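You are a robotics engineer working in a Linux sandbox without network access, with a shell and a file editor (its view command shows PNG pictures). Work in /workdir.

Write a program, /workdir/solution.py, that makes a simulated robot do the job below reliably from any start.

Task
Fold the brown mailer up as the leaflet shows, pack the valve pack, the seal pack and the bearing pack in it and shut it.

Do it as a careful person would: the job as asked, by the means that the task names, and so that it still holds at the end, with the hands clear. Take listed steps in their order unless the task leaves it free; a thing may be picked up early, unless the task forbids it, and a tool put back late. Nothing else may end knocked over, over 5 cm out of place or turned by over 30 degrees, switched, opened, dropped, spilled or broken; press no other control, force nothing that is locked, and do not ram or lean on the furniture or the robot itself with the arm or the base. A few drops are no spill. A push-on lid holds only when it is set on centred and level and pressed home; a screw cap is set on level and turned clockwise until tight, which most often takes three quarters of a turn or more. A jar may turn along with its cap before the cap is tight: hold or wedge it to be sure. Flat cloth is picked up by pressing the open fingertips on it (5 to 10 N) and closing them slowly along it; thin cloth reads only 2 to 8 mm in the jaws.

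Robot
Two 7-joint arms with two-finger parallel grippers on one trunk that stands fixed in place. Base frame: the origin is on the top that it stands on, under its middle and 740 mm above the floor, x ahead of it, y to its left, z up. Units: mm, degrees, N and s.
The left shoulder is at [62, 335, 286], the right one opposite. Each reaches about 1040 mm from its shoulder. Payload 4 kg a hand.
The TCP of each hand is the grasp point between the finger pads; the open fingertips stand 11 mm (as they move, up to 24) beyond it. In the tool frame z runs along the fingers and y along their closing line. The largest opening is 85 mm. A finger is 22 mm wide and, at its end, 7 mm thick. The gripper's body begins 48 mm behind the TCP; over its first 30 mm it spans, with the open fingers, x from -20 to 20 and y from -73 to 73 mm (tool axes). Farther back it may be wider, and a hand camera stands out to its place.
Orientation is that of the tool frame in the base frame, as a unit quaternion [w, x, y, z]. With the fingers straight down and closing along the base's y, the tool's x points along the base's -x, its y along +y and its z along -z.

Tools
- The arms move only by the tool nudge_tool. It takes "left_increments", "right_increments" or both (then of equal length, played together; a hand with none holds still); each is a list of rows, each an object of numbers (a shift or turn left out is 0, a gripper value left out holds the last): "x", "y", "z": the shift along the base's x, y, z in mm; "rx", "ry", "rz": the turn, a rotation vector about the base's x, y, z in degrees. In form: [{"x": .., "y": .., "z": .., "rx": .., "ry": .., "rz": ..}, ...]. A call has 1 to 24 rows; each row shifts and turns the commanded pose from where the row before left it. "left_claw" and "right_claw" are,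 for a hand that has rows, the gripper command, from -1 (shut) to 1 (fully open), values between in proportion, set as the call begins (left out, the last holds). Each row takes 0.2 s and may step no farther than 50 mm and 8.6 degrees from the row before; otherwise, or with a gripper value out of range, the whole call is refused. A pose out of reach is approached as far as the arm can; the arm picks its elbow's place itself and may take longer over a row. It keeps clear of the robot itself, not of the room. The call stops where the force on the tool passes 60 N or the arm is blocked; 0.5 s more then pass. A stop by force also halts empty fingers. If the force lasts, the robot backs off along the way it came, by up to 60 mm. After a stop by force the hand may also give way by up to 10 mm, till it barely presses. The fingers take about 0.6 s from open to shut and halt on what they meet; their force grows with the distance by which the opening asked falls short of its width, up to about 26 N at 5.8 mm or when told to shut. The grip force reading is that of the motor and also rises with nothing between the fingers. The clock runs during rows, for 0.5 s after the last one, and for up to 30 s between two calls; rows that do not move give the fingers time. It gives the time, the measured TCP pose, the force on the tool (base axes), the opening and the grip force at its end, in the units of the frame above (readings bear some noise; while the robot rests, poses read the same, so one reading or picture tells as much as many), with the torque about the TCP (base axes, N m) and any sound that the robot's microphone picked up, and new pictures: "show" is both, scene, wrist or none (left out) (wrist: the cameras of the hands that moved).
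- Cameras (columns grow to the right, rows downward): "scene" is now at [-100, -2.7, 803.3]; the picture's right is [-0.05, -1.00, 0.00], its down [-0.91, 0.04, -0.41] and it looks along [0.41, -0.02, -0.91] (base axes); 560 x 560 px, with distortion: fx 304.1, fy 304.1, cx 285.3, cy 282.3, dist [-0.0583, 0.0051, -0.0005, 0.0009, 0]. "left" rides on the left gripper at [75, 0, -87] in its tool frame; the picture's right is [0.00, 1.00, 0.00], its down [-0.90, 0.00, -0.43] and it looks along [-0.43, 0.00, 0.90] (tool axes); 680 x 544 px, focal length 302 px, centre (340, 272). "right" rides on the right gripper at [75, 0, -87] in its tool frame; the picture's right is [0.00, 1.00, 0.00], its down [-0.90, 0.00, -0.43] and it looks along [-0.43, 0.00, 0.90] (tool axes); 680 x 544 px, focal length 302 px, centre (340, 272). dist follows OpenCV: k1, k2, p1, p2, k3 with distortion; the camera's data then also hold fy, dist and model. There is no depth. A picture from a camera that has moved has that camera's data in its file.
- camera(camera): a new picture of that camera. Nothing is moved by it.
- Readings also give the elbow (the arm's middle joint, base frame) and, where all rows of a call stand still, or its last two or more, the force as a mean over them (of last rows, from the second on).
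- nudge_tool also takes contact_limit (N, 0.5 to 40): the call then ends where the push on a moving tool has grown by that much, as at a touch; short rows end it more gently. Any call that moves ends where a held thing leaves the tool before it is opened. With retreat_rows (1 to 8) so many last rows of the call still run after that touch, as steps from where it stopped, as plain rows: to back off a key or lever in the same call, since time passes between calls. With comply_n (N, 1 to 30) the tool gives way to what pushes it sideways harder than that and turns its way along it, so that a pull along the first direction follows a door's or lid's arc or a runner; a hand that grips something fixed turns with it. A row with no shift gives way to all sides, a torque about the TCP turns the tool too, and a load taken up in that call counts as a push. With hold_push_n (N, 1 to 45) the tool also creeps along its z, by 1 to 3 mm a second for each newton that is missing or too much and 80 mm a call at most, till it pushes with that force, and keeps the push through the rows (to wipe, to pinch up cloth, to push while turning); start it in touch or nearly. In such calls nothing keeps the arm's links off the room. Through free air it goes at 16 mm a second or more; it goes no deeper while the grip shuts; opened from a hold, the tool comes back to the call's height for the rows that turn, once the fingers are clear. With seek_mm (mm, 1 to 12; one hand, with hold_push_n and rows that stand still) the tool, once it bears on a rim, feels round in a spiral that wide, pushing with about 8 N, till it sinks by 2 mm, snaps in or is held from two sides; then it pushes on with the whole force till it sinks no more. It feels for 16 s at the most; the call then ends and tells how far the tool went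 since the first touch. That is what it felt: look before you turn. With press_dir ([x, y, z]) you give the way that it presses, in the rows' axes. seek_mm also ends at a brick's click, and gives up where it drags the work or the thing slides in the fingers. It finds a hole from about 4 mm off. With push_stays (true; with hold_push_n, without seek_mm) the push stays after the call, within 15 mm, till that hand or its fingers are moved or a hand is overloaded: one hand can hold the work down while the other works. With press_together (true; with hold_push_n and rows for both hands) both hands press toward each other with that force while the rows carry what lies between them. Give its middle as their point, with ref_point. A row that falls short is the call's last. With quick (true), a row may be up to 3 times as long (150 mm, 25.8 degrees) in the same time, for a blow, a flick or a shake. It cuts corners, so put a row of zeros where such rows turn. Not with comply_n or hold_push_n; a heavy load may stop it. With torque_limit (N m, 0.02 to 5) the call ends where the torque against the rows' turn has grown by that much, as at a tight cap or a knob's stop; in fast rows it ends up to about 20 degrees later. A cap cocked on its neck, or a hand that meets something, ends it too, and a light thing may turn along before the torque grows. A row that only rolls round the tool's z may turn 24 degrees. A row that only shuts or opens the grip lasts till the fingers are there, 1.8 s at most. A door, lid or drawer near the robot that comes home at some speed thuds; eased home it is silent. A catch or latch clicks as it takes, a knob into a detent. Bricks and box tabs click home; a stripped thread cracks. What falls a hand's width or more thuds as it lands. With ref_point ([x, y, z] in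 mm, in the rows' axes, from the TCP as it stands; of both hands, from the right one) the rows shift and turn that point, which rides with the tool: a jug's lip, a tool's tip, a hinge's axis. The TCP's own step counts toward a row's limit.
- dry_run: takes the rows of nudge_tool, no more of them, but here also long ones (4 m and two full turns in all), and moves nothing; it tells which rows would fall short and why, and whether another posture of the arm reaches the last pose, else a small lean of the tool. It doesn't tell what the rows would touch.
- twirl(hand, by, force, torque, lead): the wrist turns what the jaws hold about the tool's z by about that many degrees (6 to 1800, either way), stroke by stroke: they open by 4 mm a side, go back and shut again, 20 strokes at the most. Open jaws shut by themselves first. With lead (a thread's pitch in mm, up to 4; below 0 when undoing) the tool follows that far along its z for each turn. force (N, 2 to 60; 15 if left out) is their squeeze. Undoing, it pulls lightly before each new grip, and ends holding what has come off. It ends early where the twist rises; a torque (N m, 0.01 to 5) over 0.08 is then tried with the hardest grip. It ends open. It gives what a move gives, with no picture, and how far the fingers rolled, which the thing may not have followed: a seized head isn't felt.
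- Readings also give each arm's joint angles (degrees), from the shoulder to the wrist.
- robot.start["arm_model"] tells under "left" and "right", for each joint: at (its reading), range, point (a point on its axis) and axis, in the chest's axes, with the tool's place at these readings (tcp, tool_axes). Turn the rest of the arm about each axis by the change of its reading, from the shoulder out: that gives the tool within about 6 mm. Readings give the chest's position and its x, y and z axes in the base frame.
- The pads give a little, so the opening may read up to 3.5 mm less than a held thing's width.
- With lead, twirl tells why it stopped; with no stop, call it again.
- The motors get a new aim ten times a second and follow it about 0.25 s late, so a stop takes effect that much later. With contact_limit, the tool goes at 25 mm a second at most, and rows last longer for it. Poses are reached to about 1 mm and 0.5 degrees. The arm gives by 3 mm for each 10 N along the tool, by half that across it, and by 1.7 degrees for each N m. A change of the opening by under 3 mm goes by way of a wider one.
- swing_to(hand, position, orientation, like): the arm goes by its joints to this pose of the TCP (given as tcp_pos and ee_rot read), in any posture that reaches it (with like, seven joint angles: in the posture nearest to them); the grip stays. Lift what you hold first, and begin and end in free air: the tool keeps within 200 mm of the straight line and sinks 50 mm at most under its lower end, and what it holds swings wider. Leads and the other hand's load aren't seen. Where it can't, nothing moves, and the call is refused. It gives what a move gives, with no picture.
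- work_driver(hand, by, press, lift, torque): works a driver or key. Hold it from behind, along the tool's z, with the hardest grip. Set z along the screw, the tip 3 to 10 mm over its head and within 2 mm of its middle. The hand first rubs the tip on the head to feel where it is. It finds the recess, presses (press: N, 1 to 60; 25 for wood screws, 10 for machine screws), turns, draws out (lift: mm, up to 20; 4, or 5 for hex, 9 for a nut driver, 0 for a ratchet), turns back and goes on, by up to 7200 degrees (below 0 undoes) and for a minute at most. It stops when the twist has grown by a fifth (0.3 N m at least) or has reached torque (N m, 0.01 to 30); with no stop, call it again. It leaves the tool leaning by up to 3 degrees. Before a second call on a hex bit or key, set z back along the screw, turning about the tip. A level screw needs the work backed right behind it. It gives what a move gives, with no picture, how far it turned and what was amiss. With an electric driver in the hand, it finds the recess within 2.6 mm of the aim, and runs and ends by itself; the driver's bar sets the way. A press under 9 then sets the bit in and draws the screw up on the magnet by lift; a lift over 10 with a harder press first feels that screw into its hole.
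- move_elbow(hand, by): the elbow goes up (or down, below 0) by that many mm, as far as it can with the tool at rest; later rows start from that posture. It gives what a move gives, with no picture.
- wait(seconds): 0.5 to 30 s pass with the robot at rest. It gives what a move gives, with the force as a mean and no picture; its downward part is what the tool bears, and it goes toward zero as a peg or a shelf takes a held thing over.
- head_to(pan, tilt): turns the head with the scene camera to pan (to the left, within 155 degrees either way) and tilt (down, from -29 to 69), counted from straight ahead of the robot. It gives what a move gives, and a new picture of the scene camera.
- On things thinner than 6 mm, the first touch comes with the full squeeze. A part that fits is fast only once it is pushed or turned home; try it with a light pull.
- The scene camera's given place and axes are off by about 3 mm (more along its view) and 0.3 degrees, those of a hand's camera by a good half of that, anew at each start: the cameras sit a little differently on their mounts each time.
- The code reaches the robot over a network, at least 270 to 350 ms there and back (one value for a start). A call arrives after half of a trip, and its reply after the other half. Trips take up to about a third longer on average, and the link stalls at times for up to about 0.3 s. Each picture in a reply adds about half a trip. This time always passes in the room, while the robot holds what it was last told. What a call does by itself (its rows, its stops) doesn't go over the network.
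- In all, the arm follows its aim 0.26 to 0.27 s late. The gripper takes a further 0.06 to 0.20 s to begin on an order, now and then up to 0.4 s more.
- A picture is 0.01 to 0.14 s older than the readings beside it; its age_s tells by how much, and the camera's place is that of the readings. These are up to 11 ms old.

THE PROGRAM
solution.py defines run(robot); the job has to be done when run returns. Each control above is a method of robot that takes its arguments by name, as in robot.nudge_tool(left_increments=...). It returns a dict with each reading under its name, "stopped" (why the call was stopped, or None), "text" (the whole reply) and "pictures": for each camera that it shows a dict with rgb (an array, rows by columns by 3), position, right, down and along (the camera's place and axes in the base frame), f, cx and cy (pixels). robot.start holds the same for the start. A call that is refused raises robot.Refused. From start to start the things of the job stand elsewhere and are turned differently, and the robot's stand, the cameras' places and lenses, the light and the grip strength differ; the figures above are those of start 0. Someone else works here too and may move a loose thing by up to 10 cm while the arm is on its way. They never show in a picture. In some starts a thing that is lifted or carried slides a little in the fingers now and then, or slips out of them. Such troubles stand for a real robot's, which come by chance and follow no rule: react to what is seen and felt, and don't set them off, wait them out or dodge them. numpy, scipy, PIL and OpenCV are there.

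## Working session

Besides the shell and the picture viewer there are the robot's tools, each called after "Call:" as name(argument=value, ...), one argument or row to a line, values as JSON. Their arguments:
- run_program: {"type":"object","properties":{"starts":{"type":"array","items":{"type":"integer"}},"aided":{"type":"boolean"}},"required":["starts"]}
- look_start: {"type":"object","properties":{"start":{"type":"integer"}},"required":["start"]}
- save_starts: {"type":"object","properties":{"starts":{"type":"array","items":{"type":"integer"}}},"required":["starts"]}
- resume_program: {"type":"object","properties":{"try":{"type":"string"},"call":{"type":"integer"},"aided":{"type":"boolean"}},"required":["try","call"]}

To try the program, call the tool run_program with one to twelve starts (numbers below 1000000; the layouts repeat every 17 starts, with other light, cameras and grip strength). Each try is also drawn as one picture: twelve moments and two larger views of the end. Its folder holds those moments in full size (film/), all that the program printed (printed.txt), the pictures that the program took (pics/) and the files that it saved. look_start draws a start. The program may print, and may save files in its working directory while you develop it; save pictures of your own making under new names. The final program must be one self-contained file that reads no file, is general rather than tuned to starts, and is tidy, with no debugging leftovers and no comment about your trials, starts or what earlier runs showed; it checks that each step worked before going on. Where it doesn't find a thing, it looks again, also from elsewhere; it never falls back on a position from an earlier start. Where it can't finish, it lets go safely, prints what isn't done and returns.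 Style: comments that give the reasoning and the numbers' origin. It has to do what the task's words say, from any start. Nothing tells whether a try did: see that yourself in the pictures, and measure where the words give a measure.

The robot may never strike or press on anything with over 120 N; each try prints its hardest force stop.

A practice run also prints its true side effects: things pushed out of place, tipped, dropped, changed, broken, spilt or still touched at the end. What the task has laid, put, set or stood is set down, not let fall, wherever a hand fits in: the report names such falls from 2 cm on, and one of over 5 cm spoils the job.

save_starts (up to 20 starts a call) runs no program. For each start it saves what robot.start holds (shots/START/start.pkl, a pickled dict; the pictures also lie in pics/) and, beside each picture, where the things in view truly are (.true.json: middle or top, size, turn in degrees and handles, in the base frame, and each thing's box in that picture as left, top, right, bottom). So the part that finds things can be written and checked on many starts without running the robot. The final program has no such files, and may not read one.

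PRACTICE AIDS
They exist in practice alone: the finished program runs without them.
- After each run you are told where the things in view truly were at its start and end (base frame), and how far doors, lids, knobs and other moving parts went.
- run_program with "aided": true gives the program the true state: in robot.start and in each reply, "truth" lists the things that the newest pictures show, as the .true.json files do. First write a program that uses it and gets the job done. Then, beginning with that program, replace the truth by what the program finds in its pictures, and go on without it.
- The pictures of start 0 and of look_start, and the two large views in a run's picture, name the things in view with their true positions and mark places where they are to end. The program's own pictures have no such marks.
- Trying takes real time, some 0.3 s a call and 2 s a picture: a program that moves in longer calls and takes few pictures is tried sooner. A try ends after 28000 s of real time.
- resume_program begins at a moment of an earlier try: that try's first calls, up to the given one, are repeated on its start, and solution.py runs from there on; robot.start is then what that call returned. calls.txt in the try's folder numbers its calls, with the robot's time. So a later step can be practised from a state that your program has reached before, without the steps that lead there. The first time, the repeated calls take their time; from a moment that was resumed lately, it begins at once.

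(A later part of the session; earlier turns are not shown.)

```bash
cd /workdir; cat dev/scene.py dev/dbg.py; cat dev/place.py
```

```text
# --------------------------------------------------------------- the scene

# A pack counts as found from SURE on. A fit is poor if more than STRAY of its outline shows no card.
SURE, STRAY = 0.5, 0.06
# Degrees by which a fold may be off: of a panel that was just worked on, and of one that is locked in.
MOVED, LOCKED = 15.0, 1.5


class Scene:
    """What is known of the room, the mailer and the packs that lie about, and the looks that keep it true."""

    def __init__(self, rig):
        self.rig, self.eyes = rig, Eyes(rig)
        self.room, self.box, self.packs = None, None, {}
        self.doubts = {}

    def cloud(self):
        """Points on all that a hand could brush."""
        return np.vstack([self.box.to_base(self.box.points()), *(pack.points() for pack in self.packs.values())])

    def head_view(self, pan, tilt=60):
        return self.eyes.view("scene", self.rig.turn_head(pan, tilt))

    def head_to(self, point):
        """The head turns about an axis 160 mm behind the origin, 800 mm up."""
        x, y = point[0] + 160, point[1]
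        return self.head_view(np.degrees(np.arctan2(y, x)), min(np.degrees(np.arctan2(800, np.hypot(x, y) - 60)), 68))

    def panorama(self):
        return [self.head_view(pan) for pan in (-125, -60, 125, 60, 0)]

    def survey(self):
        rig, eyes = self.rig, self.eyes
        views = [eyes.view(camera, rig.robot.start["pictures"][camera]) for camera in CAMERA_NAMES]
        for hand in HANDS:
            rig.raise_elbow(hand)
        for _ in range(2):
            views += self.panorama()
            table = find_table([view for view in views if view.camera == "scene"])
            self.box = table and find_blank(views, table)
            if self.box:
                break
            # The arms may hide it: they go straight up, and all cameras look again.
            rig.play({hand: [shifted(rig.aim[hand], 120 * W)] for hand in HANDS})
            views += [eyes.view(hand) for hand in HANDS]
        else:
            raise Trouble("the mailer is not in sight")
        eyes.learn_colours(views, self.box)
        fit = eyes.fit(views, self.box, {}, 8)
        eyes.adopt(fit)
        self.box, self.room = fit.box, Room([view for view in views if view.camera == "scene"], table, fit.box)
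        rig.obstacles.append(lambda points: self.room.gap(points))
        # From where they wait, the arms hide other parts of the table.
        self.park()
        views += [self.head_to(foot) for foot, *_ in self.room.leaflets if foot[0] > 0] + [eyes.view(hand) for hand in HANDS]
        self.room = Room([view for view in views if view.camera == "scene"], table, self.box)
        self.find_packs(PACK_SIZES, itertools.chain([views], self.tour()))

    def park(self, hands=HANDS):
        return self.rig.go({hand: pose for hand in hands if (pose := self.rig.parked(hand))}, self.cloud())

    def expect(self, folds, doubt=MOVED):
        """Take these creases to be folded about so till the next look. Those that were never bent stay flat."""
        self.box = self.box.folded(folds)
        self.doubts |= {name: doubt for name, angle in folds.items() if angle}

    def look(self):
        """Find the mailer's place and folds anew, starting from what is expected."""
        eyes = self.eyes
        views = [self.head_to(self.box.origin), *map(eyes.view, HANDS)]
        fit = self.fitted(views, self.box, 5)
        if fit.stray > STRAY:
            # It has slid, or someone has moved it.
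            fit = min(fit, self.fitted(views, climbed(views, self.box, (48, 24, 12, 6, 3)), 6), key=lambda fit: fit.stray)
        elif fit.edges > 150 and not any(self.box.folds["top", s] for s in (1, -1)):
            eyes.adopt(fit)
        # Card creeps, and what stays hidden stays in doubt.
        self.doubts = {name: min(np.hypot(fit.spread[name], 3.5), doubt if doubt <= LOCKED else MOVED) for name, doubt in self.doubts.items()}
        self.box = fit.box
        return self.box

    def fitted(self, views, guess, far):
        """The better of two fits: from the guess, and from the folds that a sweep of each doubtful panel finds."""
        other = guess
        for name in PANELS:
            if self.doubts.get(name, 0) > MOVED / 2:
                other = swept(views, other, name)
        guesses = [guess, other][:1 + (max(abs(other.folds[name] - guess.folds[name]) for name in PANELS) > 10)]
        fits = [self.eyes.fit(views, box, self.doubts, far) for box in guesses]
        return max(fits, key=lambda fit: agreement(views, fit.box))

    def tour(self):
        """Views from ever new places: each hand looks into the box, if that stands, and down all round its arm's foot."""
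        places = [(hand, self.rig.overhead(hand, bearing, 330, 270)) for bearing in (0, 65, -50, 130) for hand in HANDS]
        if self.box.folds["top", 1] > 75:
            inside = [(hand, self.box.place(((0, 0, 130), frame(-W, side)))) for hand in HANDS for side in (U, -U, -V)]
            places.insert(0, max(inside, key=lambda item: self.rig.survey(item[0], stack(item[1:]), 85)[0][0]))
        for hand, pose in places:
            if self.rig.go({hand: pose}, self.cloud()):
                yield [self.eyes.view(hand), self.head_to(pose[0])]

    def search(self, name, last=None):
        """A pack, looked for from where the hands are and then from elsewhere; it may have been moved or have tumbled."""
        rig = self.rig
        near = last[:2] if last else min((rig.pose(hand)[0] for hand in HANDS), key=lambda place: place[2])
        views = [*map(self.eyes.view, HANDS), self.head_to(near)]
        pack, odds = fit_pack(views, name, [last[:2]], tumbled=last.size != PACK_SIZES[name]) if last else (None, 0)
        if odds > SURE:
            self.packs[name] = pack
        else:
            self.find_packs([name], itertools.chain([views], self.tour()), tumbled=True)
        return self.packs.get(name)

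    def find_packs(self, names, looks, tumbled=False):
        """Go on looking till each of these packs has been seen well; failing that, the best sight of it counts."""
        sure = dict.fromkeys(names, 0)
        for name in names:
            self.packs.pop(name, None)
        for views in looks:
            seeds = pack_seeds(views, self.room.open)
            for name in [name for name in names if sure[name] < SURE]:
                pack, odds = fit_pack(views, name, seeds, tumbled=tumbled)
                if pack and odds > sure[name]:
                    self.packs[name], sure[name] = pack, odds
            if min(sure.values()) >= SURE:
                return


# ---- development helpers (not part of the final program)
import pickle, time, traceback
np.set_printoptions(precision=1,suppress=True,linewidth=250)
MOCK=globals().get('MOCK',False)
OVERRIDE=globals().get('OVERRIDE',True)
NAMES={'front wall':'front','back wall':'back','lid':'lid','tuck flap':'tuck'}
for _s,_n in ((1,'right'),(-1,'left')):
    for _a,_b in (('front ear','front ear'),('back ear','back ear'),('outer wall','outer'),('wall top','top'),('inner wall','inner'),('lid wing','wing')): NAMES[f'{_n} {_a}']=(_b,_s)
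def short(n): return n if isinstance(n,str) else ''.join(w[0] for w in n[0].split())+'+-'[n[1]<0]
class D: log=None; truth={}; fresh=set(); job=None; looks=[]; calls=0; brief=[]; seen={}; replies=[]
def say(*a,brief=False):
    line=' '.join(map(str,a))
    if D.log: D.log.write(line+'\n'); D.log.flush()
    if brief: D.brief.append(line)
def now(): return f"[{D.calls} {D.job.rig.reply['time_s']:.0f}s]"
class Rec:
    def __init__(s,r): s.r=r; s.start=r.start; s.Refused=r.Refused; s.note(r.start)
    def note(s,x):
        if x.get('pictures'):
            for t in x.get('truth') or []:
                n=t['name'].replace('brown mailer ',''); D.truth[n]=t; D.fresh.add(n)
    def __getattr__(s,n):
        def f(**k):
            x=getattr(s.r,n)(**k); D.calls+=1; s.note(x)
            if not MOCK: D.replies.append((D.calls,n,k,{a:({c:{i:j for i,j in p.items() if i!='rgb'} for c,p in b.items()} if a=='pictures' and b else b) for a,b in x.items() if a!='arm_model'}))
            return x
        return f
def true_box(old):
    m=D.truth.get('brown mailer') if 'brown mailer' in D.fresh else None
    folds={NAMES[n]:t['now'] for n,t in D.truth.items() if n in NAMES and n in D.fresh}
    return (Mailer(*m['centre'][:2],m['yaw'],old.folds|folds) if m else old.folded(folds)),folds,m
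def pack_box(b): return (b.x,b.y,b.yaw,dict(b.folds))
def tilt_of(p):
    a=p[1]; c=a[:,0]; return f"lean({np.degrees(np.arctan2(-a[0,2],-a[2,2])):.0f},{np.degrees(np.arcsin(np.clip(-a[1,2],-1,1))):.0f},{'+-'[int(c[np.abs(c[:2]).argmax()]<0)]}{'uv'[np.abs(c[:2]).argmax()]})@{(p[0]+a@END).round()}"
def wrapm(cls,name):
    def deco(f):
        old=getattr(cls,name); setattr(cls,name,lambda s,*a,**k: f(old,s,*a,**k))
    return deco
FITS=[]
@wrapm(Eyes,'fit')
def _(old,s,*a,**k):
    f=old(s,*a,**k); FITS.append(f); return f
@wrapm(Scene,'look')
def _(old,s,*a,**k):
    if MOCK: return old(s,*a,**k)
    D.fresh=set(); del FITS[:]; c=D.calls; t=time.process_time()
    rec=dict(call=c,guess=pack_box(s.box),doubts=dict(s.doubts),mounts=s.eyes.mounts,doubt=s.eyes.doubt,levels=dict(s.eyes.levels))
    g=s.box; box=old(s,*a,**k); fit=next((f for f in FITS if f.box is box),FITS[-1]); T,folds,m=true_box(box)
    rec|=dict(fit=pack_box(box),true=pack_box(T),known=list(folds),floor=bool(m)); D.looks.append(rec)
    line=f"  look{now()} ({box.x:.0f},{box.y:.0f},{box.yaw:.0f}) shift {apart(g,box):.0f} edges {fit.edges} stray {fit.stray:.3f} n{len(FITS)} cpu {time.process_time()-t:.1f}"
    ch={n:a for n,a in box.folds.items() if abs(a-D.seen.get(n,0))>2.5 or rec['doubts'].get(n,0)>7}; D.seen|=ch
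    line+=' '+' '.join(f"{short(n)}={a:.0f}"+(f"~{fit.spread[n]:.0f}" if fit.spread.get(n,0)>2.5 else '') for n,a in ch.items())
    if D.truth:
        bad={n:a for n,a in folds.items() if abs(a-box.folds[n])>3.5}
        line+=(f" | err {apart(T,box):.1f}"+(f" tilt {m['tilt']:.0f}" if m['tilt']>2 else '') if m else ' | nofloor')+''.join(f" {short(n)}:{box.folds[n]:.0f}/{a:.0f}" for n,a in bad.items())
        if OVERRIDE:
            big={n:a for n,a in bad.items() if abs(a-box.folds[n])>9 and n[0]!='top' or n[0]=='top' and abs(a-box.folds[n])>25}
            if big or apart(T,box)>7:
                s.box=box=T.folded({n:0 for n in PANELS if n not in s.doubts and abs(T.folds[n])<6}); line+=' OVERRIDE'; D.brief.append(f'OVR{D.calls}')
    say(line); return box
@wrapm(Rig,'play')
def _(old,s,paths,*a,**k):
    r=old(s,paths,*a,**k); m=D.job.scene.box
    if m and not MOCK:
        extra=[l[:90] for l in s.reply['text'].split('\n') if any(w in l for w in ('sound','hear','click','reach','itself','crack'))]+[str(s.reply['stopped'])[:110]]*bool(s.reply['stopped'])
        say('   ',now(),*[f"{h[0]}{m.from_base(s.point(h,(0,0,reach(s.opening[h])))).round()} F{s.force(h)@m.axes} w{s.width(h)}" for h in paths],*extra)
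    return r
@wrapm(Job,'approach')
def _(old,s,step):
    try: w=old(s,step)
    except Trouble as e:
        say('  approach failed:',e,len(step.plans),len(step.holds),[(round(p.score),p.hand) for p in s.chooser.pairings(step,s.scene.box)][:8]); raise
    say(f"  way{now()} {w.score:.0f}",w.hand,tilt_of(w.plan.poses[0]),'hold',tilt_of(w.hold.poses[-1])); return w
@wrapm(Chooser,'places')
def _(old,s,box):
    t=time.process_time(); w,p=old(s,box); say('places',*[np.round([b.x,b.y,b.yaw]) for b in (box,w,p)],'cpu',round(time.process_time()-t)); return w,p
def pack_line(s,name):
    p=s.packs.get(name); t=D.truth.get(name) if name in D.fresh else None
    return f"{name} {p and np.round(p[:3])} {p and p.size} true {t and np.round([*t['centre'],t['yaw']])}"
@wrapm(Scene,'search')
def _(old,s,name,*a):
    D.fresh=set(); c=D.calls; r=old(s,name,*a); say('  search',now(),D.calls-c,pack_line(s,name)); return r
@wrapm(Job,'reach_over')
def _(old,s,*a):
    h,g,t=r=old(s,*a); say('  grasp',h,g.jaws,tilt_of(g.poses[0]),'to',t[0].round()); return r
@wrapm(Rig,'route')
def _(old,s,goals,*a):
    t=time.process_time(); r=old(s,goals,*a); t=time.process_time()-t
    if r is None:
        for h,p in goals.items():
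            o=s.survey(OTHER[h],stack([s.pose(OTHER[h])]),0)[1]; say('   margins',h,s.margins(h,stack([s.pose(h)]),s.opening[h],o,a[0]),s.margins(h,stack([p]),s.opening[h],o,a[0]))
    if r is None or t>4: say('  route','FAILED' if r is None else 'slow',round(t),{h:p[0].round() for h,p in goals.items()})
    return r
@wrapm(Scene,'survey')
def _(old,s):
    old(s)
    for n in PACK_SIZES: say(' ',pack_line(s,n))
    if not MOCK: pickle.dump(dict(table=vars(s.room.table),room={k:v for k,v in vars(s.room).items() if k!='table'},box=(s.box.x,s.box.y,s.box.yaw),packs={n:tuple(p) for n,p in s.packs.items()},reply={k:v for k,v in s.rig.reply.items() if k!='pictures'}),open('scene.pkl','wb'))
def action(name):
    @wrapm(Job,name)
    def _(old,s,*a):
        label=' '.join([name]+[getattr(x,'__name__',None) or (short(x) if isinstance(x,(str,tuple)) and name not in('drag','tip_floor') else str(x) if isinstance(x,int) else '') for x in a]).strip()
        if name=='tip_floor': say('  tip',round(a[0].score),a[0].hand,tilt_of(a[0].plan.poses[1]),'hold',tilt_of(a[0].hold.poses[-1]))
        say(label,now()); D.brief.append(label.replace(' pack','').replace(' ','_'))
        try: return old(s,*a)
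        except Trouble as e: say('  !!',type(e).__name__,e,now()); D.brief.append(f'!!({str(e)[:50]})@{D.calls}'); raise
for _n in 'swing prise haul drag tip_floor overfold fold_ear bend roll carry fold_wing shut'.split(): action(_n)
_run=run
_init=Job.__init__
def _keep(s,r): _init(s,r); D.job=s
Job.__init__=_keep
def run(robot):
    D.log=open(globals().get('LOG','log.txt'),'w'); t=time.process_time()
    try: _run(Rec(robot))
    except Exception: say(traceback.format_exc()); print(traceback.format_exc()[-900:])
    finally:
        if not MOCK: pickle.dump(dict(looks=D.looks,replies=D.replies,start={k:v for k,v in robot.start.items() if k!='pictures'}),open('log.pkl','wb'))
        print(' '.join(D.brief[-globals().get('TAIL',8):]),now(),'cpu',round(time.process_time()-t))


# ---------------------------------------------------------------- choosing

# The wrist's place among an arm's balls, and the height from which a pack is approached.
WRIST, HOVER = 20, 85.0
Pairing = collections.namedtuple("Pairing", "score hand plan hold", defaults=[None])
Tow = collections.namedtuple("Tow", "grip way aside")


def twist(plan, hold):
    """Cost of pushing past the holding finger: the blank turns under it at about 0.9 N m."""
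    if plan.push is None:
        return 0
    lever = np.cross(plan.poses[1][0] - hold.poses[-1][0], plan.push)[2]
    return (1.8 * BITE * lever / 200) ** 2


class Chooser:
    """Picks the plans that the arms can follow in this room, and the places on the table where they can."""

    def __init__(self, rig, room):
        self.rig, self.room = rig, room
        flat = Mailer(0, 0, 0)
        self.prising, self.tipping = prising_up(flat, "front"), tipping(flat)
        self.grips = [Pairing(0, hand, plan) for plan in front_grips(flat.folded({"back": 76})) for hand in HANDS]

    def ranked(self, hand, plans, paths):
        """(score, plan, balls) for the plans whose stacked paths this arm can follow, best first."""
        if not plans:
            return []
        arm = self.rig.arms[hand]
        room, balls = self.rig.survey(hand, paths, plans[0].opening)
        room = np.minimum(room.min(1), 30)
        way = np.abs(arm.joints((paths[0][:, 0], paths[1][:, 0])) - arm.joints(self.rig.aim[hand])).max(1)
        score = room - [plan.cost for plan in plans] - way / 40
        return [(score[k], plans[k], balls[k]) for k in np.argsort(-score) if room[k] > 0]

    def pairings(self, step, box, held=lambda hand, hold: False, shared=slice(None)):
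        """The ways in which one arm works while the other holds (through the shared part of the plan), best first."""
        # A press beyond the table's edge would tip the mailer.
        holding = [hold for hold in step.holds if self.room.table.inside(box.to_base(hold.poses[-1][0])) > 12]
        if not (step.plans and holding):
            return []
        paths, rests = placed(box, [plan.poses for plan in step.plans]), placed(box, [hold.poses[-1:] for hold in holding])
        found = []
        for hand in HANDS:
            helps = self.ranked(OTHER[hand], holding, rests)
            if not helps:
                continue
            still = np.array([balls[0] for *_, balls in helps])
            for score, plan, balls in self.ranked(hand, step.plans, paths)[:12]:
                gaps = ball_gap(still, balls[shared][::-2])
                # Crossed wrists can trap each other between the card and the post.
                crossed = (still[:, WRIST, 1] - balls[shared][:, WRIST, 1].mean()) * (1 if hand == "left" else -1)
                options = [Pairing(score + own - 30 + min(g - 25, 0) + 12 * held(OTHER[hand], hold) - twist(plan, hold)
                                   - max(c + 30, 0) / 6, hand, plan, hold)
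                           for (own, hold, _), g, c in zip(helps, gaps, crossed) if g > 2]
                found += sorted(options, key=lambda option: -option.score)[:1]
        return sorted(found, key=lambda option: -option.score)

    def card_gap(self, states):
        """Least distance from the card to the fixed things. Flat, it slides under the post and the arms' feet."""
        points = np.vstack([state.to_base(state.points()[::5]) for state in states])
        raised = points[points[:, 2] > 15]
        feet = cdist(raised[:, :2], [arm.shoulder[:2] for arm in self.rig.arms.values()]) - 55
        return min(self.room.gap(points).min(), post_gap(raised).min(initial=99), feet.min(initial=99))

    def can_slide(self, way):
        """Whether the card stays well on the table and keeps clear, or as clear as it starts."""
        return (all(self.room.table.inside(state.to_base(MIDDLE)) > 25 for state in way)
                and self.card_gap(way[1:]) > min(self.card_gap(way[:1]) - 1, 8))

    def work_places(self):
        """Places for the folding, easiest first, as a rehearsal finds; the search grows less choosy as it goes on.

        Both arms reach all sides best with the lid toward the robot, 345 mm out."""
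        steps = list(rehearsal())
        shapes, found = [box for box, _ in steps[::4]], []
        pressed = [(u, v, 0) for u in (-FLOOR_U, FLOOR_U) for v in (-20, FLOOR_V)]
        places = sorted(itertools.product(range(285, 426, 20), range(-320, 321, 40), range(42, 139, 12)),
                        key=lambda place: np.linalg.norm(np.subtract(place, (345, 0, 90)) * (2, 1, 3)))
        places = (place for place in places if self.room.table.inside(Mailer(*place).to_base(pressed)).min() > 0
                  and self.card_gap([shape.moved(*place) for shape in shapes]) > 8)
        least = 250
        for count, place in enumerate(places):
            loss = 0
            for k, (box, step) in enumerate(steps):
                loss += min((max(20 - way.score, 0) ** 2 / 20 for way in self.pairings(step, box.moved(*place))), default=np.inf)
                if loss > least:
                    steps.insert(0, steps.pop(k))
                    break
            else:
                least = loss
                found.insert(0, Mailer(*place))
            if least < 12 + count / 5:
                break
        return found

    def tips(self, box):
        """Pairings for tipping the floor here; the holding hand leaves when the floor stands upright."""
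        held = slice(2 + len(LEFT_OFF), 2 + len(LEFT_OFF) + len(TIP_UP))
        return [way for way in self.pairings(self.tipping, box, shared=held) if way.score > 0]

    def tipping_places(self, work):
        """Places for tipping the floor and their scores, nearest first: the lid, rising with it, has to miss the post."""
        states = tipping_states(work)[-7:]
        places = [Mailer(*work.to_base((u, v, 0))[:2], work.yaw + spin)
                  for u in range(-280, 281, 35) for v in range(-90, 121, 15) for spin in range(-75, 76, 15)]
        for box in sorted(places, key=lambda box: apart(box, work)):
            way = [state.moved(box.x, box.y, box.yaw) for state in states]
            if (self.room.table.inside(box.to_base([(-FLOOR_U, 50, 0), (FLOOR_U, 50, 0)])).min() > 10
                    and self.card_gap(way[1:3]) > 10 and self.card_gap(way) > 10
                    and (tips := self.tips(box)) and self.tow(way[-1], work, self.grips)):
                yield box, tips[0].score

    def places(self, box):
        """Where to do the folding and where to tip the floor: the easier and the shorter the ways, the better."""
        for work in self.work_places():
            options = []
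            for tip, score in self.tipping_places(work):
                options.append((min(score, 14) - apart(tip, work) / 25 - apart(tip, box) / 100, tip))
                if score >= 14 or len(options) > 15:
                    break
            if options:
                return work, max(options, key=lambda option: option[0])[1]
        raise Trouble("there is no room to work on the mailer")

    def tow(self, box, goal, grips):
        """The first way found of drawing the blank to the goal by its front wall with one of these grips."""
        bows = [(0, 0)] + [far * heading(deg)[:2] for far in (50, 110) for deg in range(0, 360, 45)]
        for bow, long_way in itertools.product(bows, (False, True)[:1 + (abs(wrap(goal.yaw - box.yaw)) > 140)]):
            way, options = towed(box.folded({"front": CARRIED}), goal, bow, long_way), []
            for grip in grips if self.can_slide(way) else []:
                approach, carrying, *leaving = grip.plan.poses[:2 + len(LEFT_OFF)]
                path = [box.place(approach), *(state.place(carrying) for state in way), *map(goal.place, leaving)]
                for score, _, balls in self.ranked(grip.hand, [grip.plan], tuple(part[None] for part in stack(path))):
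                    options.append((score + grip.score, score, grip, balls))
            for _, score, grip, balls in sorted(options, key=lambda option: -option[0]):
                aside = self.rig.parked(OTHER[grip.hand], balls)
                if aside and score > 0:
                    return Tow(grip, way, aside)

    def hauls(self, box, tip, work):
        """Tows to try in turn. On the way to the tipping place, grips that also serve there come first."""
        for grips in [self.grips] if tip is None else [self.tips(tip), self.grips if apart(box, tip) > 20 else []]:
            grips = list(grips)
            for _ in range(4):
                tow = grips and self.tow(box, tip or work, grips)
                if not tow:
                    break
                yield tow
                grips = [grip for grip in grips if grip is not tow.grip]

    def direct_way(self, box, goal):
        """The states of a tow to the goal, if the front wall is up or can be prised up here."""
        if box.folds["front"] < 40:
            lifted = [box.folded({"front": a}) for a in (40, 80, 115)]
            if self.card_gap(lifted) < min(self.card_gap([box]) - 1, 4) or not self.pairings(self.prising, box):
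                return None
        tow = self.tow(box, goal, self.grips)
        return tow and tow.way

    def swing(self, box, goal):
        """(pivot, angle, states) for a turn of the flat blank after which it can be towed, or at least lies nearer."""
        pivots = [(u, v) for u in (-80, 0, 80) for v in (-40, 30, 100, 170, 235)] + [(u, 0) for u in (-205, -145, 145, 205)]
        turns = []
        for pivot, sense in itertools.product(pivots, (1, -1)):
            way = [box]
            for angle in range(10 * sense, 151 * sense, 10 * sense):
                way = way + [swung(box, pivot, angle)]
                if not self.can_slide([box, way[-1]]):
                    break
                turns.append((pivot, angle, way))
        nearer = None
        for pivot, angle, way in sorted(turns, key=lambda item: apart(item[2][-1], goal))[:150]:
            onward = self.direct_way(way[-1], goal)
            if (onward or not nearer) and any(option.score > 0 for option in self.pairings(swinging(box, pivot, angle), box)):
                if onward:
                    return pivot, angle, way + onward
                nearer = pivot, angle, way
        return nearer

    def carries(self, pack, targets, box):
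        """(hand, grasp, target) for the ways of moving a pack to one of these poses, best first."""
        walls, options = box.to_base(box.points(without=["floor"])), []
        targets = [(rank, (place, axes @ turn(W, spin))) for rank, (place, axes) in enumerate(targets) for spin in (0, 180)]
        for hand, grasp, (rank, target) in itertools.product(HANDS, grasps(pack), targets):
            take, down = within(pack.pose(), grasp.poses[0]), within(target, grasp.poses[0])
            paths = [stack([shifted(pose, HOVER * W), pose]) for pose in (take, down)]
            room = min(self.rig.survey(hand, path, grasp.opening)[0].min() for path in paths)
            if room > 0 and hand_gap(down, grasp.jaws[0] + 10, walls) > -1 and hand_gap(take, grasp.opening, walls) > -1:
                joints = [self.rig.arms[hand].joints(pose) for pose in (take, down)]
                options.append((min(room, 30) - grasp.cost - abs(joints[0] - joints[1]).max() / 20 - rank, hand, grasp, target))
        return [option[1:] for option in sorted(options, key=lambda option: -option[0])]

    def spare_places(self, pack, taken):
        """Poses on the table, near the pack and well clear of the taken cells, where a hand can grip it upright."""
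        places = MAP[::8, ::8].reshape(-1, 2)
        places = places[(self.room.table.inside(places) > 70) & (read(cv2.distanceTransform(1 - taken, cv2.DIST_L2, 5), places) * CELL > 60)]
        found = []
        for x, y in sorted(places, key=lambda place: np.hypot(*(place - pack[:2]))):
            for hand, arm in self.rig.arms.items():
                out = unit((x, y, 0) - arm.shoulder * (1, 1, 0))
                pose = np.array([x, y, 0]), frame(W, out)
                if self.rig.survey(hand, stack([put(pose[0] + w * W, frame(-W, out)) for w in (90, 8)]), 70)[0].min() > 25:
                    found.append(pose)
            if len(found) > 9:
                break
        return found


def apart(one, other):
    """How far the floor's farthest corner is from where it is in the other state."""
    corners = CORNERS * (FLOOR_U, FLOOR_V, 0)
    return np.linalg.norm(one.to_base(corners) - other.to_base(corners), axis=1).max()


def swept_by(states, mm):
    """The cells of the map within so many mm of the card in these states."""
    return grown(painted([face for state in states for face in state.faces()[::2]]), round(mm / CELL)).astype(np.uint8)


def placed(box, paths):
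    """Paths of equal length in the mailer frame as stacked poses in the base frame."""
    return box.place(tuple(map(np.array, zip(*map(stack, paths)))))
```

```bash
cd /workdir; cat dev/see.py
```

```text
# ------------------------------------------------------------------ seeing

CAMERA_NAMES = ("scene", *HANDS)
ROUND = np.array([unit(p) for p in itertools.product((-1, 0, 1), repeat=3) if any(p)])


def disc(radius):
    return cv2.getStructuringElement(cv2.MORPH_ELLIPSE, (2 * radius + 1,) * 2)


def opened(mask, radius):
    return cv2.morphologyEx(mask.astype(np.uint8), cv2.MORPH_OPEN, disc(radius))


def grown(mask, radius):
    return cv2.dilate(mask.astype(np.uint8), disc(radius)) > 0


def robot_parts(rig, camera):
    """The robot as convex sets of points, a little too big, without the parts behind this camera."""
    links = [((-50, 0, 0), (15, 0, 90), 62), ((0, 0, 100), (-160, 0, 750), 33)]
    parts = []
    for hand in HANDS:
        joints = rig.joint_places(hand)
        chain = [joints[0] * (1, 1, 0), *joints[1:]]
        links += list(zip(chain, chain[1:], (62, 72, 68, 66, 56, 54)))[:4 if hand == camera else 6]
        corners = hand_corners(rig.pose(hand), float(round(rig.width(hand))), 2.5).reshape(-1, 8, 3)
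        parts += [corners[0], *corners[7 if hand == camera else 1:]]
    return parts + [np.vstack([a + r * ROUND, b + r * ROUND]) for a, b, r in links]


class View:
    """A picture without lens distortion, and what its pixels show by their colour."""

    def __init__(self, camera, picture, parts, mount, level):
        self.camera, self.rgb = camera, picture["rgb"]
        self.focal = np.array([picture["f"], picture.get("fy", picture["f"])])
        self.centre = np.array([picture["cx"], picture["cy"]]) - 0.5
        self.given = np.array(picture["position"], float), np.column_stack([picture[k] for k in ("right", "down", "along")])
        self.remount(mount)
        if "dist" in picture:
            lens = np.vstack([np.column_stack([np.diag(self.focal), self.centre]), W])
            self.rgb = cv2.undistort(self.rgb, lens, np.array(picture["dist"], float))
        red, green, blue = np.moveaxis(cv2.GaussianBlur(self.rgb.astype(np.float32), (0, 0), 0.8), -1, 0)
        # Shares of the whole light stay the same in the arms' shadows. In warmth the
        # card reads 0.15 to 0.28, by the camera's cast (level), and white 0.2 less.
        self.light = red + green + blue + 20
        self.warm, self.green, self.blue = ((3 * c + 20 - self.light) / self.light for c in (red, green, blue))
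        self.yellow = (self.blue < -0.34) & (self.green > 0.11) & (red > green)
        self.table = (self.green > 0.075) & (green > red + 3) & (green > blue + 3) & ~self.yellow
        self.robot = self.drawn([cv2.convexHull(self.project(p).astype(np.float32))
                                 for p in parts if (self.local(p)[:, 2] > 15).any()]) > 0
        self.classify(level)

    def classify(self, level):
        self.level = level
        self.card = (self.warm > level - 0.1) & ~self.yellow
        # The table tints the robot a little, so only strong colours count as seen past it.
        past = (self.card | self.yellow | self.table & (self.green > 0.11) | (self.blue > 0.25)) & (self.light > 150)
        self.hidden = grown(opened(self.robot & ~past, 1), 3)

    def remount(self, mount):
        """Correct the camera's given place by a shift (mm) and a turn (degrees) in its own axes."""
        place, axes = self.given
        self.place, self.axes = place + axes @ mount[:3], axes @ Rotation.from_rotvec(mount[3:], degrees=True).as_matrix()

    def local(self, points):
        return (points - self.place) @ self.axes

    def project(self, points):
        local = self.local(points)
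        return local[..., :2] / np.maximum(local[..., 2:], 8) * self.focal + self.centre

    def drawn(self, polygons):
        mask = np.zeros(self.rgb.shape[:2], np.uint8)
        for polygon in polygons:
            cv2.fillPoly(mask, [(np.clip(polygon, -8000, 8000) * 8).round().astype(np.int32)], 1, shift=3)
        return mask

    def sample(self, image, pixels, outside=0):
        pixels = pixels.astype(np.float32)
        return cv2.remap(image.astype(np.float32), pixels[..., 0], pixels[..., 1], cv2.INTER_LINEAR, borderValue=outside)

    def silhouette(self, box):
        return self.drawn([self.project(face) for face in box.faces()])

    def agreement(self, box):
        """How much card, and how much else, shows inside the mailer's outline, in square mm."""
        inside = (self.silhouette(box) > 0) & ~self.hidden
        card = np.count_nonzero(inside & self.card)
        scale = max(np.linalg.norm(box.origin - self.place), 250) / self.focal[0]
        return np.array([card, np.count_nonzero(inside) - card]) * scale ** 2

    def edges(self, box, mm):
        """Where the card's edge shows within so many mm of the mailer's outline.

        For each point of the outline that it is found at: the point, its
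        panel, the way that moves it outward in the picture, and how far out
        the edge lies (mm)."""
        points, along, normal, panel = box.rims()
        local = self.local(points)
        scale = np.maximum(local[:, 2], 1) / self.focal[0]
        across = (self.project(points + along) - self.project(points)) @ [[0, -1], [1, 0]]
        across /= np.linalg.norm(across, axis=1, keepdims=True) + 1e-9
        points, normal, panel, local, scale = (np.concatenate([a, a]) for a in (points, normal, panel, local, scale))
        across = np.concatenate([across, -across])
        way = np.column_stack([across, -(across * local[:, :2]).sum(1) / np.maximum(local[:, 2], 1)]) @ self.axes.T
        points = points + HINGE_W * normal * np.sign((normal * way).sum(1, keepdims=True))
        pixels = self.project(points)
        covered = self.sample(self.silhouette(box), pixels[:, None] + across[:, None] * [[-3], [2.2], [4], [7]], 1) > 0.3
        keep = covered[:, 0] & ~covered[:, 1:].any(1) & (local[:, 2] > 50)
        points, panel, way, scale, pixels, across = (a[keep] for a in (points, panel, way, scale, pixels, across))
        if not keep.any():
            return points, panel, way, scale, scale
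        steps = np.arange(-44, 45)
        line = pixels[:, None] + across[:, None] * steps[:, None]
        warm, hidden = self.sample(self.warm, line), self.sample(self.hidden, line, 1)
        inner, outer = (sum(np.roll(warm, s * k, 1) for k in (2, 3)) / 2 for s in (1, -1))
        found = ((inner > self.level - 0.1) & (outer < self.level - 0.11) & (inner - outer > 0.08)
                 & (sum(np.roll(hidden, k, 1) for k in (-3, 0, 3)) < 0.1)
                 & (abs(steps) <= np.clip(mm / scale, 2, 40)[:, None]))
        rise = np.roll(warm, 1, 1) - np.roll(warm, -1, 1)
        found &= (rise >= np.roll(rise, 1, 1)) & (rise >= np.roll(rise, -1, 1))
        best = np.argmin(np.where(found, abs(steps), 99), 1)
        # Blur mixes the colours in proportion, so the card's share summed across the edge places it within a pixel.
        near = np.take_along_axis(self.sample(self.warm * self.light, line), np.clip(best[:, None] + np.arange(-3, 4), 0, 88), 1)
        share = np.clip((near - near[:, -1:]) / np.maximum(near[:, :1] - near[:, -1:], 1), 0, 1)
        out = (steps[best] + share.sum(1) - 3.5) * scale
        return tuple(a[found.any(1)] for a in (points, panel, way, out, scale))


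# How far off the cameras' given places and axes are (mm, degrees), as the robot's maker states.
MOUNT_SPREAD = np.array([(2.5, 2.5, 4, 0.25, 0.25, 0.25)] + [(1.4, 1.4, 2, 0.14, 0.14, 0.14)] * 2).ravel()


def agreement(views, box):
    return sum(view.agreement(box) for view in views) @ (1, -1)


def climbed(views, box, steps):
    """The place near the mailer's where its outline takes in most card."""
    best = agreement(views, box)
    for step in steps:
        for _ in range(6):
            moves = [box.moved(*(np.array([box.x, box.y, box.yaw]) + s * step * way)) for way in (U, V, W / 3) for s in (1, -1)]
            scores = [agreement(views, move) for move in moves]
            if max(scores) <= best:
                break
            best, box = max(scores), moves[np.argmax(scores)]
    return box


def swept(views, box, name):
    """The fold at which a panel best covers the card in view; where the views cannot tell, the expected one."""
    angles = box.folds[name] + np.arange(-120, 61, 8)
    angles = angles[(angles > -25) & (angles < 135)]
    scores = [agreement(views, box.folded({name: a})) - 10 * abs(a - box.folds[name]) for a in angles]
    return box.folded({name: angles[np.argmax(scores)]})


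class Eyes:
    """Takes pictures, fits the mailer's outline to them, and learns from that how the cameras sit."""

    def __init__(self, rig):
        self.rig = rig
        self.mounts, self.doubt = np.zeros(18), np.diag(MOUNT_SPREAD ** 2)
        self.levels = dict.fromkeys(CAMERA_NAMES, 0.2)

    def mount(self, camera, mounts):
        return mounts.reshape(3, 6)[CAMERA_NAMES.index(camera)]

    def view(self, camera, picture=None):
        picture = picture or self.rig.picture(camera)
        return View(camera, picture, robot_parts(self.rig, camera), self.mount(camera, self.mounts), self.levels[camera])

    def learn_colours(self, views, box):
        for camera in CAMERA_NAMES:
            own = [view for view in views if view.camera == camera]
            warmth = np.concatenate([view.warm[(view.silhouette(box) > 0) & ~view.hidden] for view in own])
            if len(warmth) > 2000:
                self.levels[camera] = float(np.median(warmth))
            for view in own:
                view.classify(self.levels[camera])

    def fit(self, views, guess, loose, far):
        """The mailer that best fits the card's edges, with the cameras' mounts that go with it.

        loose tells for folds by how many degrees they may be off; far does so
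        for the place, in mm. Gauss-Newton steps, each on the edges that lie
        nearest to the last outline, within an ever narrower band."""
        prior = block_diag(np.diag(np.array([far, far, far / 2.5, *loose.values()]) ** -2.0), np.linalg.inv(self.doubt))
        moves = np.array([[name in line_of(panel) for name in loose] for panel in PANELS]).reshape(len(PANELS), -1)
        change, box = np.zeros(len(prior)), guess
        for band in np.geomspace(1.6 * max(far, min(1.2 * max(loose.values(), default=0), 14)), 2.5, 9):
            stiffness, pull, fitting = prior.copy(), -prior @ change, 0
            for view in views:
                view.remount(self.mount(view.camera, self.mounts + change[-18:]))
                points, panel, way, out, scale = view.edges(box, band)
                turning = lambda axis, about: np.radians((np.cross(axis, points - about) * way).sum(1))
                columns = [way[:, 0], way[:, 1], turning(W, box.origin)]
                columns += [turning(*box.crease(name)) * moves[panel, k] for k, name in enumerate(loose)]
                for camera in CAMERA_NAMES:
                    own = -1.0 * (camera == view.camera)
                    columns += [own * way @ a for a in view.axes.T] + [own * turning(a, view.place) for a in view.axes.T]
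                slopes = np.column_stack(columns)
                # An edge is good to half a pixel and the outline to 0.7 mm; neighbours err alike, so count one in five.
                noise = np.hypot(0.7, scale / 2)
                weights = 0.2 / noise ** 2 / (1 + (out / np.maximum(band / 3, noise)) ** 2)
                stiffness += slopes.T @ (slopes * weights[:, None])
                pull += slopes.T @ (out * weights)
                fitting += np.count_nonzero(abs(out) < 1.5 * noise)
            change += np.linalg.solve(stiffness, pull)
            box = guess.moved(guess.x + change[0], guess.y + change[1], guess.yaw + change[2]).folded(
                {name: guess.folds[name] + angle for name, angle in zip(loose, change[3:])})
        doubt = np.linalg.inv(stiffness)
        card, other = sum(view.agreement(box) for view in views)
        return Fit(box, dict(zip(("x", "y", "yaw", *loose), np.sqrt(np.diag(doubt)))), fitting, other / max(card + other, 1),
                   self.mounts + change[-18:], doubt[-18:, -18:])

    def adopt(self, fit):
        """Keep the mounts of a good fit. Fits share their errors, so some doubt always stays."""
        self.mounts, self.doubt = fit.mounts, fit.doubt + np.diag((0.06 * MOUNT_SPREAD) ** 2)


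# spread: what is left open of the place and of each fold; edges: how many points
# of the outline lie on an edge; stray: the share of the outline that shows no card.
Fit = collections.namedtuple("Fit", "box spread edges stray mounts doubt")


# ---------------------------------------------------------------- the room
# Maps look straight down on the table, in cells of 4 mm; rows run along x.

CELL = 4.0
MAP_FROM = np.array([-900.0, -1300.0])
MAP = MAP_FROM + CELL * np.moveaxis(np.mgrid[:550, :650], 0, -1)


def mapped(views, what, height=0.0):
    """For each cell, in how many views it shows what(view)."""
    points = np.dstack([MAP, np.full(MAP.shape[:2], height)])
    return sum(view.sample(what(view), view.project(points)) for view in views)


def cells(points):
    """Points of the base frame as (column, row) of the maps."""
    return ((np.asarray(points)[..., :2] - MAP_FROM) / CELL)[..., ::-1]


def read(image, points):
    """A map's values at points of the base frame."""
    index = np.clip(cells(points).round().astype(int), 0, np.array(image.shape[::-1]) - 1)
    return image[index[..., 1], index[..., 0]]


def painted(polygons):
    mask = np.zeros(MAP.shape[:2], np.uint8)
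    for polygon in polygons:
        cv2.fillPoly(mask, [(cells(polygon) * 8).round().astype(np.int32)], 1, shift=3)
    return mask


def blobs(mask, least):
    """The places of the cells of each patch of at least so many square mm, the largest first."""
    _, labels, stats, _ = cv2.connectedComponentsWithStats(mask.astype(np.uint8))
    areas = stats[1:, cv2.CC_STAT_AREA] * CELL ** 2
    return [MAP[labels == k + 1] for k in np.argsort(-areas) if areas[k] >= least]


class Rectangle:
    """The least rectangle round points on the table; its first axis is the long one."""

    def __init__(self, points):
        middle, size, angle = cv2.minAreaRect(np.asarray(points, np.float32))
        self.middle, self.half = np.array(middle), np.sort(size)[::-1] / 2
        self.yaw = angle + 90 * (size[1] > size[0])
        self.axes = turn(W, self.yaw)[:2, :2]

    def local(self, points):
        return (np.asarray(points)[..., :2] - self.middle) @ self.axes

    def inside(self, points):
        """How far inside the points lie."""
        return (self.half - abs(self.local(points))).min(-1)


def find_blank(views, table):
    """The flat blank's place to a few mm: where its outline takes in most card and least else."""
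    votes = mapped(views, lambda view: np.where(view.hidden, 0, 2.0 * view.card - 1), CARD)
    votes = (np.clip(votes, -1, 1) * np.where(table.inside(MAP) > -60, 1, 0)).astype(np.float32)
    best, half = (0, None), 85
    for yaw in range(0, 360, 4):
        box = Mailer(*(MAP_FROM + half * CELL), yaw)
        shape = painted(box.faces())[:2 * half + 1, :2 * half + 1].astype(np.float32)
        _, score, _, (column, row) = cv2.minMaxLoc(cv2.matchTemplate(votes, shape, cv2.TM_CCORR))
        best = max(best, (score / shape.sum(), Mailer(*MAP[row + half, column + half], yaw)), key=lambda item: item[0])
    return best[1] if best[0] > 0.3 else None


def find_table(views):
    green = blobs(opened(mapped(views, lambda view: view.table & ~view.robot) > 0.5, 4), 15000)
    return Rectangle(np.vstack(green)) if green else None


class Room:
    """The table, the leaflet that stands at its back and the walls that may stand round it."""

    def __init__(self, views, table, box):
        self.table = table
        other = mapped(views, lambda view: ~view.table & ~view.robot & (view.light > 200))
        other = other > mapped(views, lambda view: view.table & ~view.hidden) + 0.5
        other = opened(other & (table.inside(MAP) > 8) & ~grown(painted(box.faces()), 3), 7)
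        # Glare can bleach the table too, but only the leaflet has brown drawings on it.
        brown = mapped(views, lambda view: view.card & ~view.robot) > 0.5
        patches = [patch for patch in blobs(other, 5000) if read(brown, patch).sum() * CELL ** 2 > 500]
        hulls = [cv2.convexHull(np.vstack(patches).astype(np.float32))[:, 0]] if patches else []
        self.open = (table.inside(MAP) > 0) & ~grown(painted(hulls), 3)
        self.back = table.axes[:, 1] * np.sign(table.local(hulls[0].mean(0) if hulls else 2 * table.middle - box.origin[:2])[1])
        self.leaflets = []
        for hull in hulls:
            # It stands on the long side of its patch that faces the table's front. It is 420 mm wide, hidden or not,
            # and the shadow under it takes some 10 mm off the patch.
            corners = cv2.approxPolyDP(hull, 9, True)[:, 0]
            sides = [(a, b) for a, b in zip(corners, np.roll(corners, -1, 0)) if ((a + b) / 2 - hull.mean(0)) @ self.back < 0]
            a, b = max(sides, key=lambda side: abs(np.subtract(*side) @ table.axes[:, 0]) - abs(np.subtract(*side) @ self.back))
            rear = unit((b - a) @ [[0, 1], [-1, 0]])
            rear *= np.sign(rear @ self.back)
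            self.leaflets.append(((a + b) / 2 - 10 * rear, rear, 210 + abs(420 - np.linalg.norm(b - a)) / 2))

    def gap(self, points):
        """Distance to the walls and to the leaflet, an A3 board that leans back by 27 degrees.

        A wall is taken to stand at the table's back and 170 mm beyond each end;
        the front is where a person would stand."""
        places, z = points[..., :2] - self.table.middle, points[..., 2]
        gap = np.minimum(self.table.half[1] + 20 - places @ self.back, self.table.half[0] + 170 - abs(places @ self.table.axes[:, 0]))
        for foot, rear, half in self.leaflets:
            places = points[..., :2] - foot
            beyond = np.stack([abs(places @ (rear[1], -rear[0])) - half, z * sin(27) - places @ rear * cos(27), z - 270])
            gap = np.minimum(gap, np.linalg.norm(np.maximum(beyond, 0), axis=0) + np.minimum(beyond.max(0), 0))
        return gap


# --------------------------------------------------------------- the packs

PACK_SIZES = {"valve pack": (85, 40, 20), "seal pack": (60, 45, 17), "bearing pack": (75, 35, 17)}


class Pack(collections.namedtuple("Pack", "x y yaw size base")):
    """A pack as it lies: size is its length, width and height that way up, base the height that it lies on."""

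    def pose(self):
        return np.array([self.x, self.y, self.base]), turn(W, self.yaw)

    def corners(self, spare=0.0):
        middle = (self.x, self.y, self.base + self.size[2] / 2)
        return CORNERS * (np.divide(self.size, 2) + (spare, spare, 0)) @ turn(W, self.yaw).T + middle

    def points(self):
        grid = np.stack(np.meshgrid(*(np.linspace(-a / 2, a / 2, 2 + int(a / 10)) for a in self.size)), -1).reshape(-1, 3)
        return grid @ turn(W, self.yaw).T + (self.x, self.y, self.base + self.size[2] / 2)


def likeness(view, name):
    """How much each pixel looks like this pack: its own colour counts fully, its white label less."""
    blue = (view.blue > 0.2) & ~view.table
    plain = ~(blue | view.yellow | view.card | view.table)
    if name == "bearing pack":
        # Its dark rim is so thin that from afar it only darkens the table's green.
        own = grown(plain, 2) & (view.light < 0.85 * cv2.blur(view.light, (21, 21)))
        plain = grown(plain, 1)
    else:
        own = blue if name == "valve pack" else view.yellow
    # Blurred into the label, yellow takes on the card's colour.
    plain |= view.card & grown(own, 3) & (name == "seal pack")
    return np.where(view.hidden, 0, np.where(own, 1, np.where(plain, 0.8, -1))).astype(np.float32), own


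def fit_pack(views, name, seeds, base=0.0, tumbled=False):
    """The pack near one of the seeds whose outline takes in most of its colours, and how sure that is (0 to 1)."""
    looks = [(view, *likeness(view, name)) for view in views]

    def sums(pack, spare=0.0):
        """Likeness, own colour and visible area inside the outline, summed over the views."""
        total = np.zeros(3)
        for view, like, own in looks:
            outline = view.project(pack.corners(spare))
            low, high = np.clip(np.int32([outline.min(0), outline.max(0) + 2]), 0, like.shape[::-1])
            if (high > low).all() and view.local(pack.corners())[:, 2].min() > 40:
                window = slice(low[1], high[1]), slice(low[0], high[0])
                mask = np.zeros(like[window].shape, np.uint8)
                cv2.fillConvexPoly(mask, cv2.convexHull(np.int32((outline - low) * 8)), 255, cv2.LINE_AA, 3)
                total += [(mask * image[window]).sum(dtype=float) for image in (like, own, ~view.hidden)]
        return total

    def climb(pack, steps):
        best = sums(pack)[0]
        for step in steps:
            for _ in range(8):
                moves = [pack._replace(**{key: getattr(pack, key) + s * step * (1 + (key == "yaw"))})
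                         for key in ("x", "y", "yaw") for s in (1, -1)]
                scores = [sums(move)[0] for move in moves]
                if max(scores) <= best:
                    break
                best, pack = max(scores), moves[np.argmax(scores)]
        return pack

    def sureness(pack):
        """Its colours must fill the outline and end there."""
        (like, own, seen), around = sums(pack), sums(pack, 7)
        ring = (around[0] - like) / max(around[2] - seen, 1)
        return (like / max(seen, 1) - (1 + ring) / 2) * min(8 * own / max(seen, 1), 1) * min(seen / (150 * 255), 1)

    length, width, height = PACK_SIZES[name]
    found = []
    for x, y in seeds:
        # A pack that has slipped from the hand may have come to lie on its side.
        for size, odds in (((length, width, height), 1), ((length, height, width), 0.85), ((width, height, length), 0.7))[:1 + 2 * tumbled]:
            tries = [Pack(x, y, yaw, size, base) for yaw in range(0, 180, 20)]
            if sums(tries[0], 15)[1] > 10 * 255:
                pack = climb(max(tries, key=lambda pack: sums(pack)[0]), (8, 4, 2))
                found.append((sureness(pack) * odds, pack))
    sure, pack = max(found, key=lambda item: item[0], default=(0, None))
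    return (climb(pack, (1, 0.5)), sure) if sure > 0.3 else (None, sure)


def pack_seeds(views, free):
    """Middles of small patches on the free part of the table that are neither table nor card."""
    seeds = []
    for view in views:
        other = mapped([view], lambda view: ~view.table & ~(view.card & ~grown(view.yellow, 3)) & ~view.hidden, 15) > 0.5
        for patch in blobs(opened(other & free, 1), 500):
            if len(patch) * CELL ** 2 < 12000 and all(np.linalg.norm(patch.mean(0) - seed) > 20 for seed in seeds):
                seeds.append(patch.mean(0))
    return seeds
```

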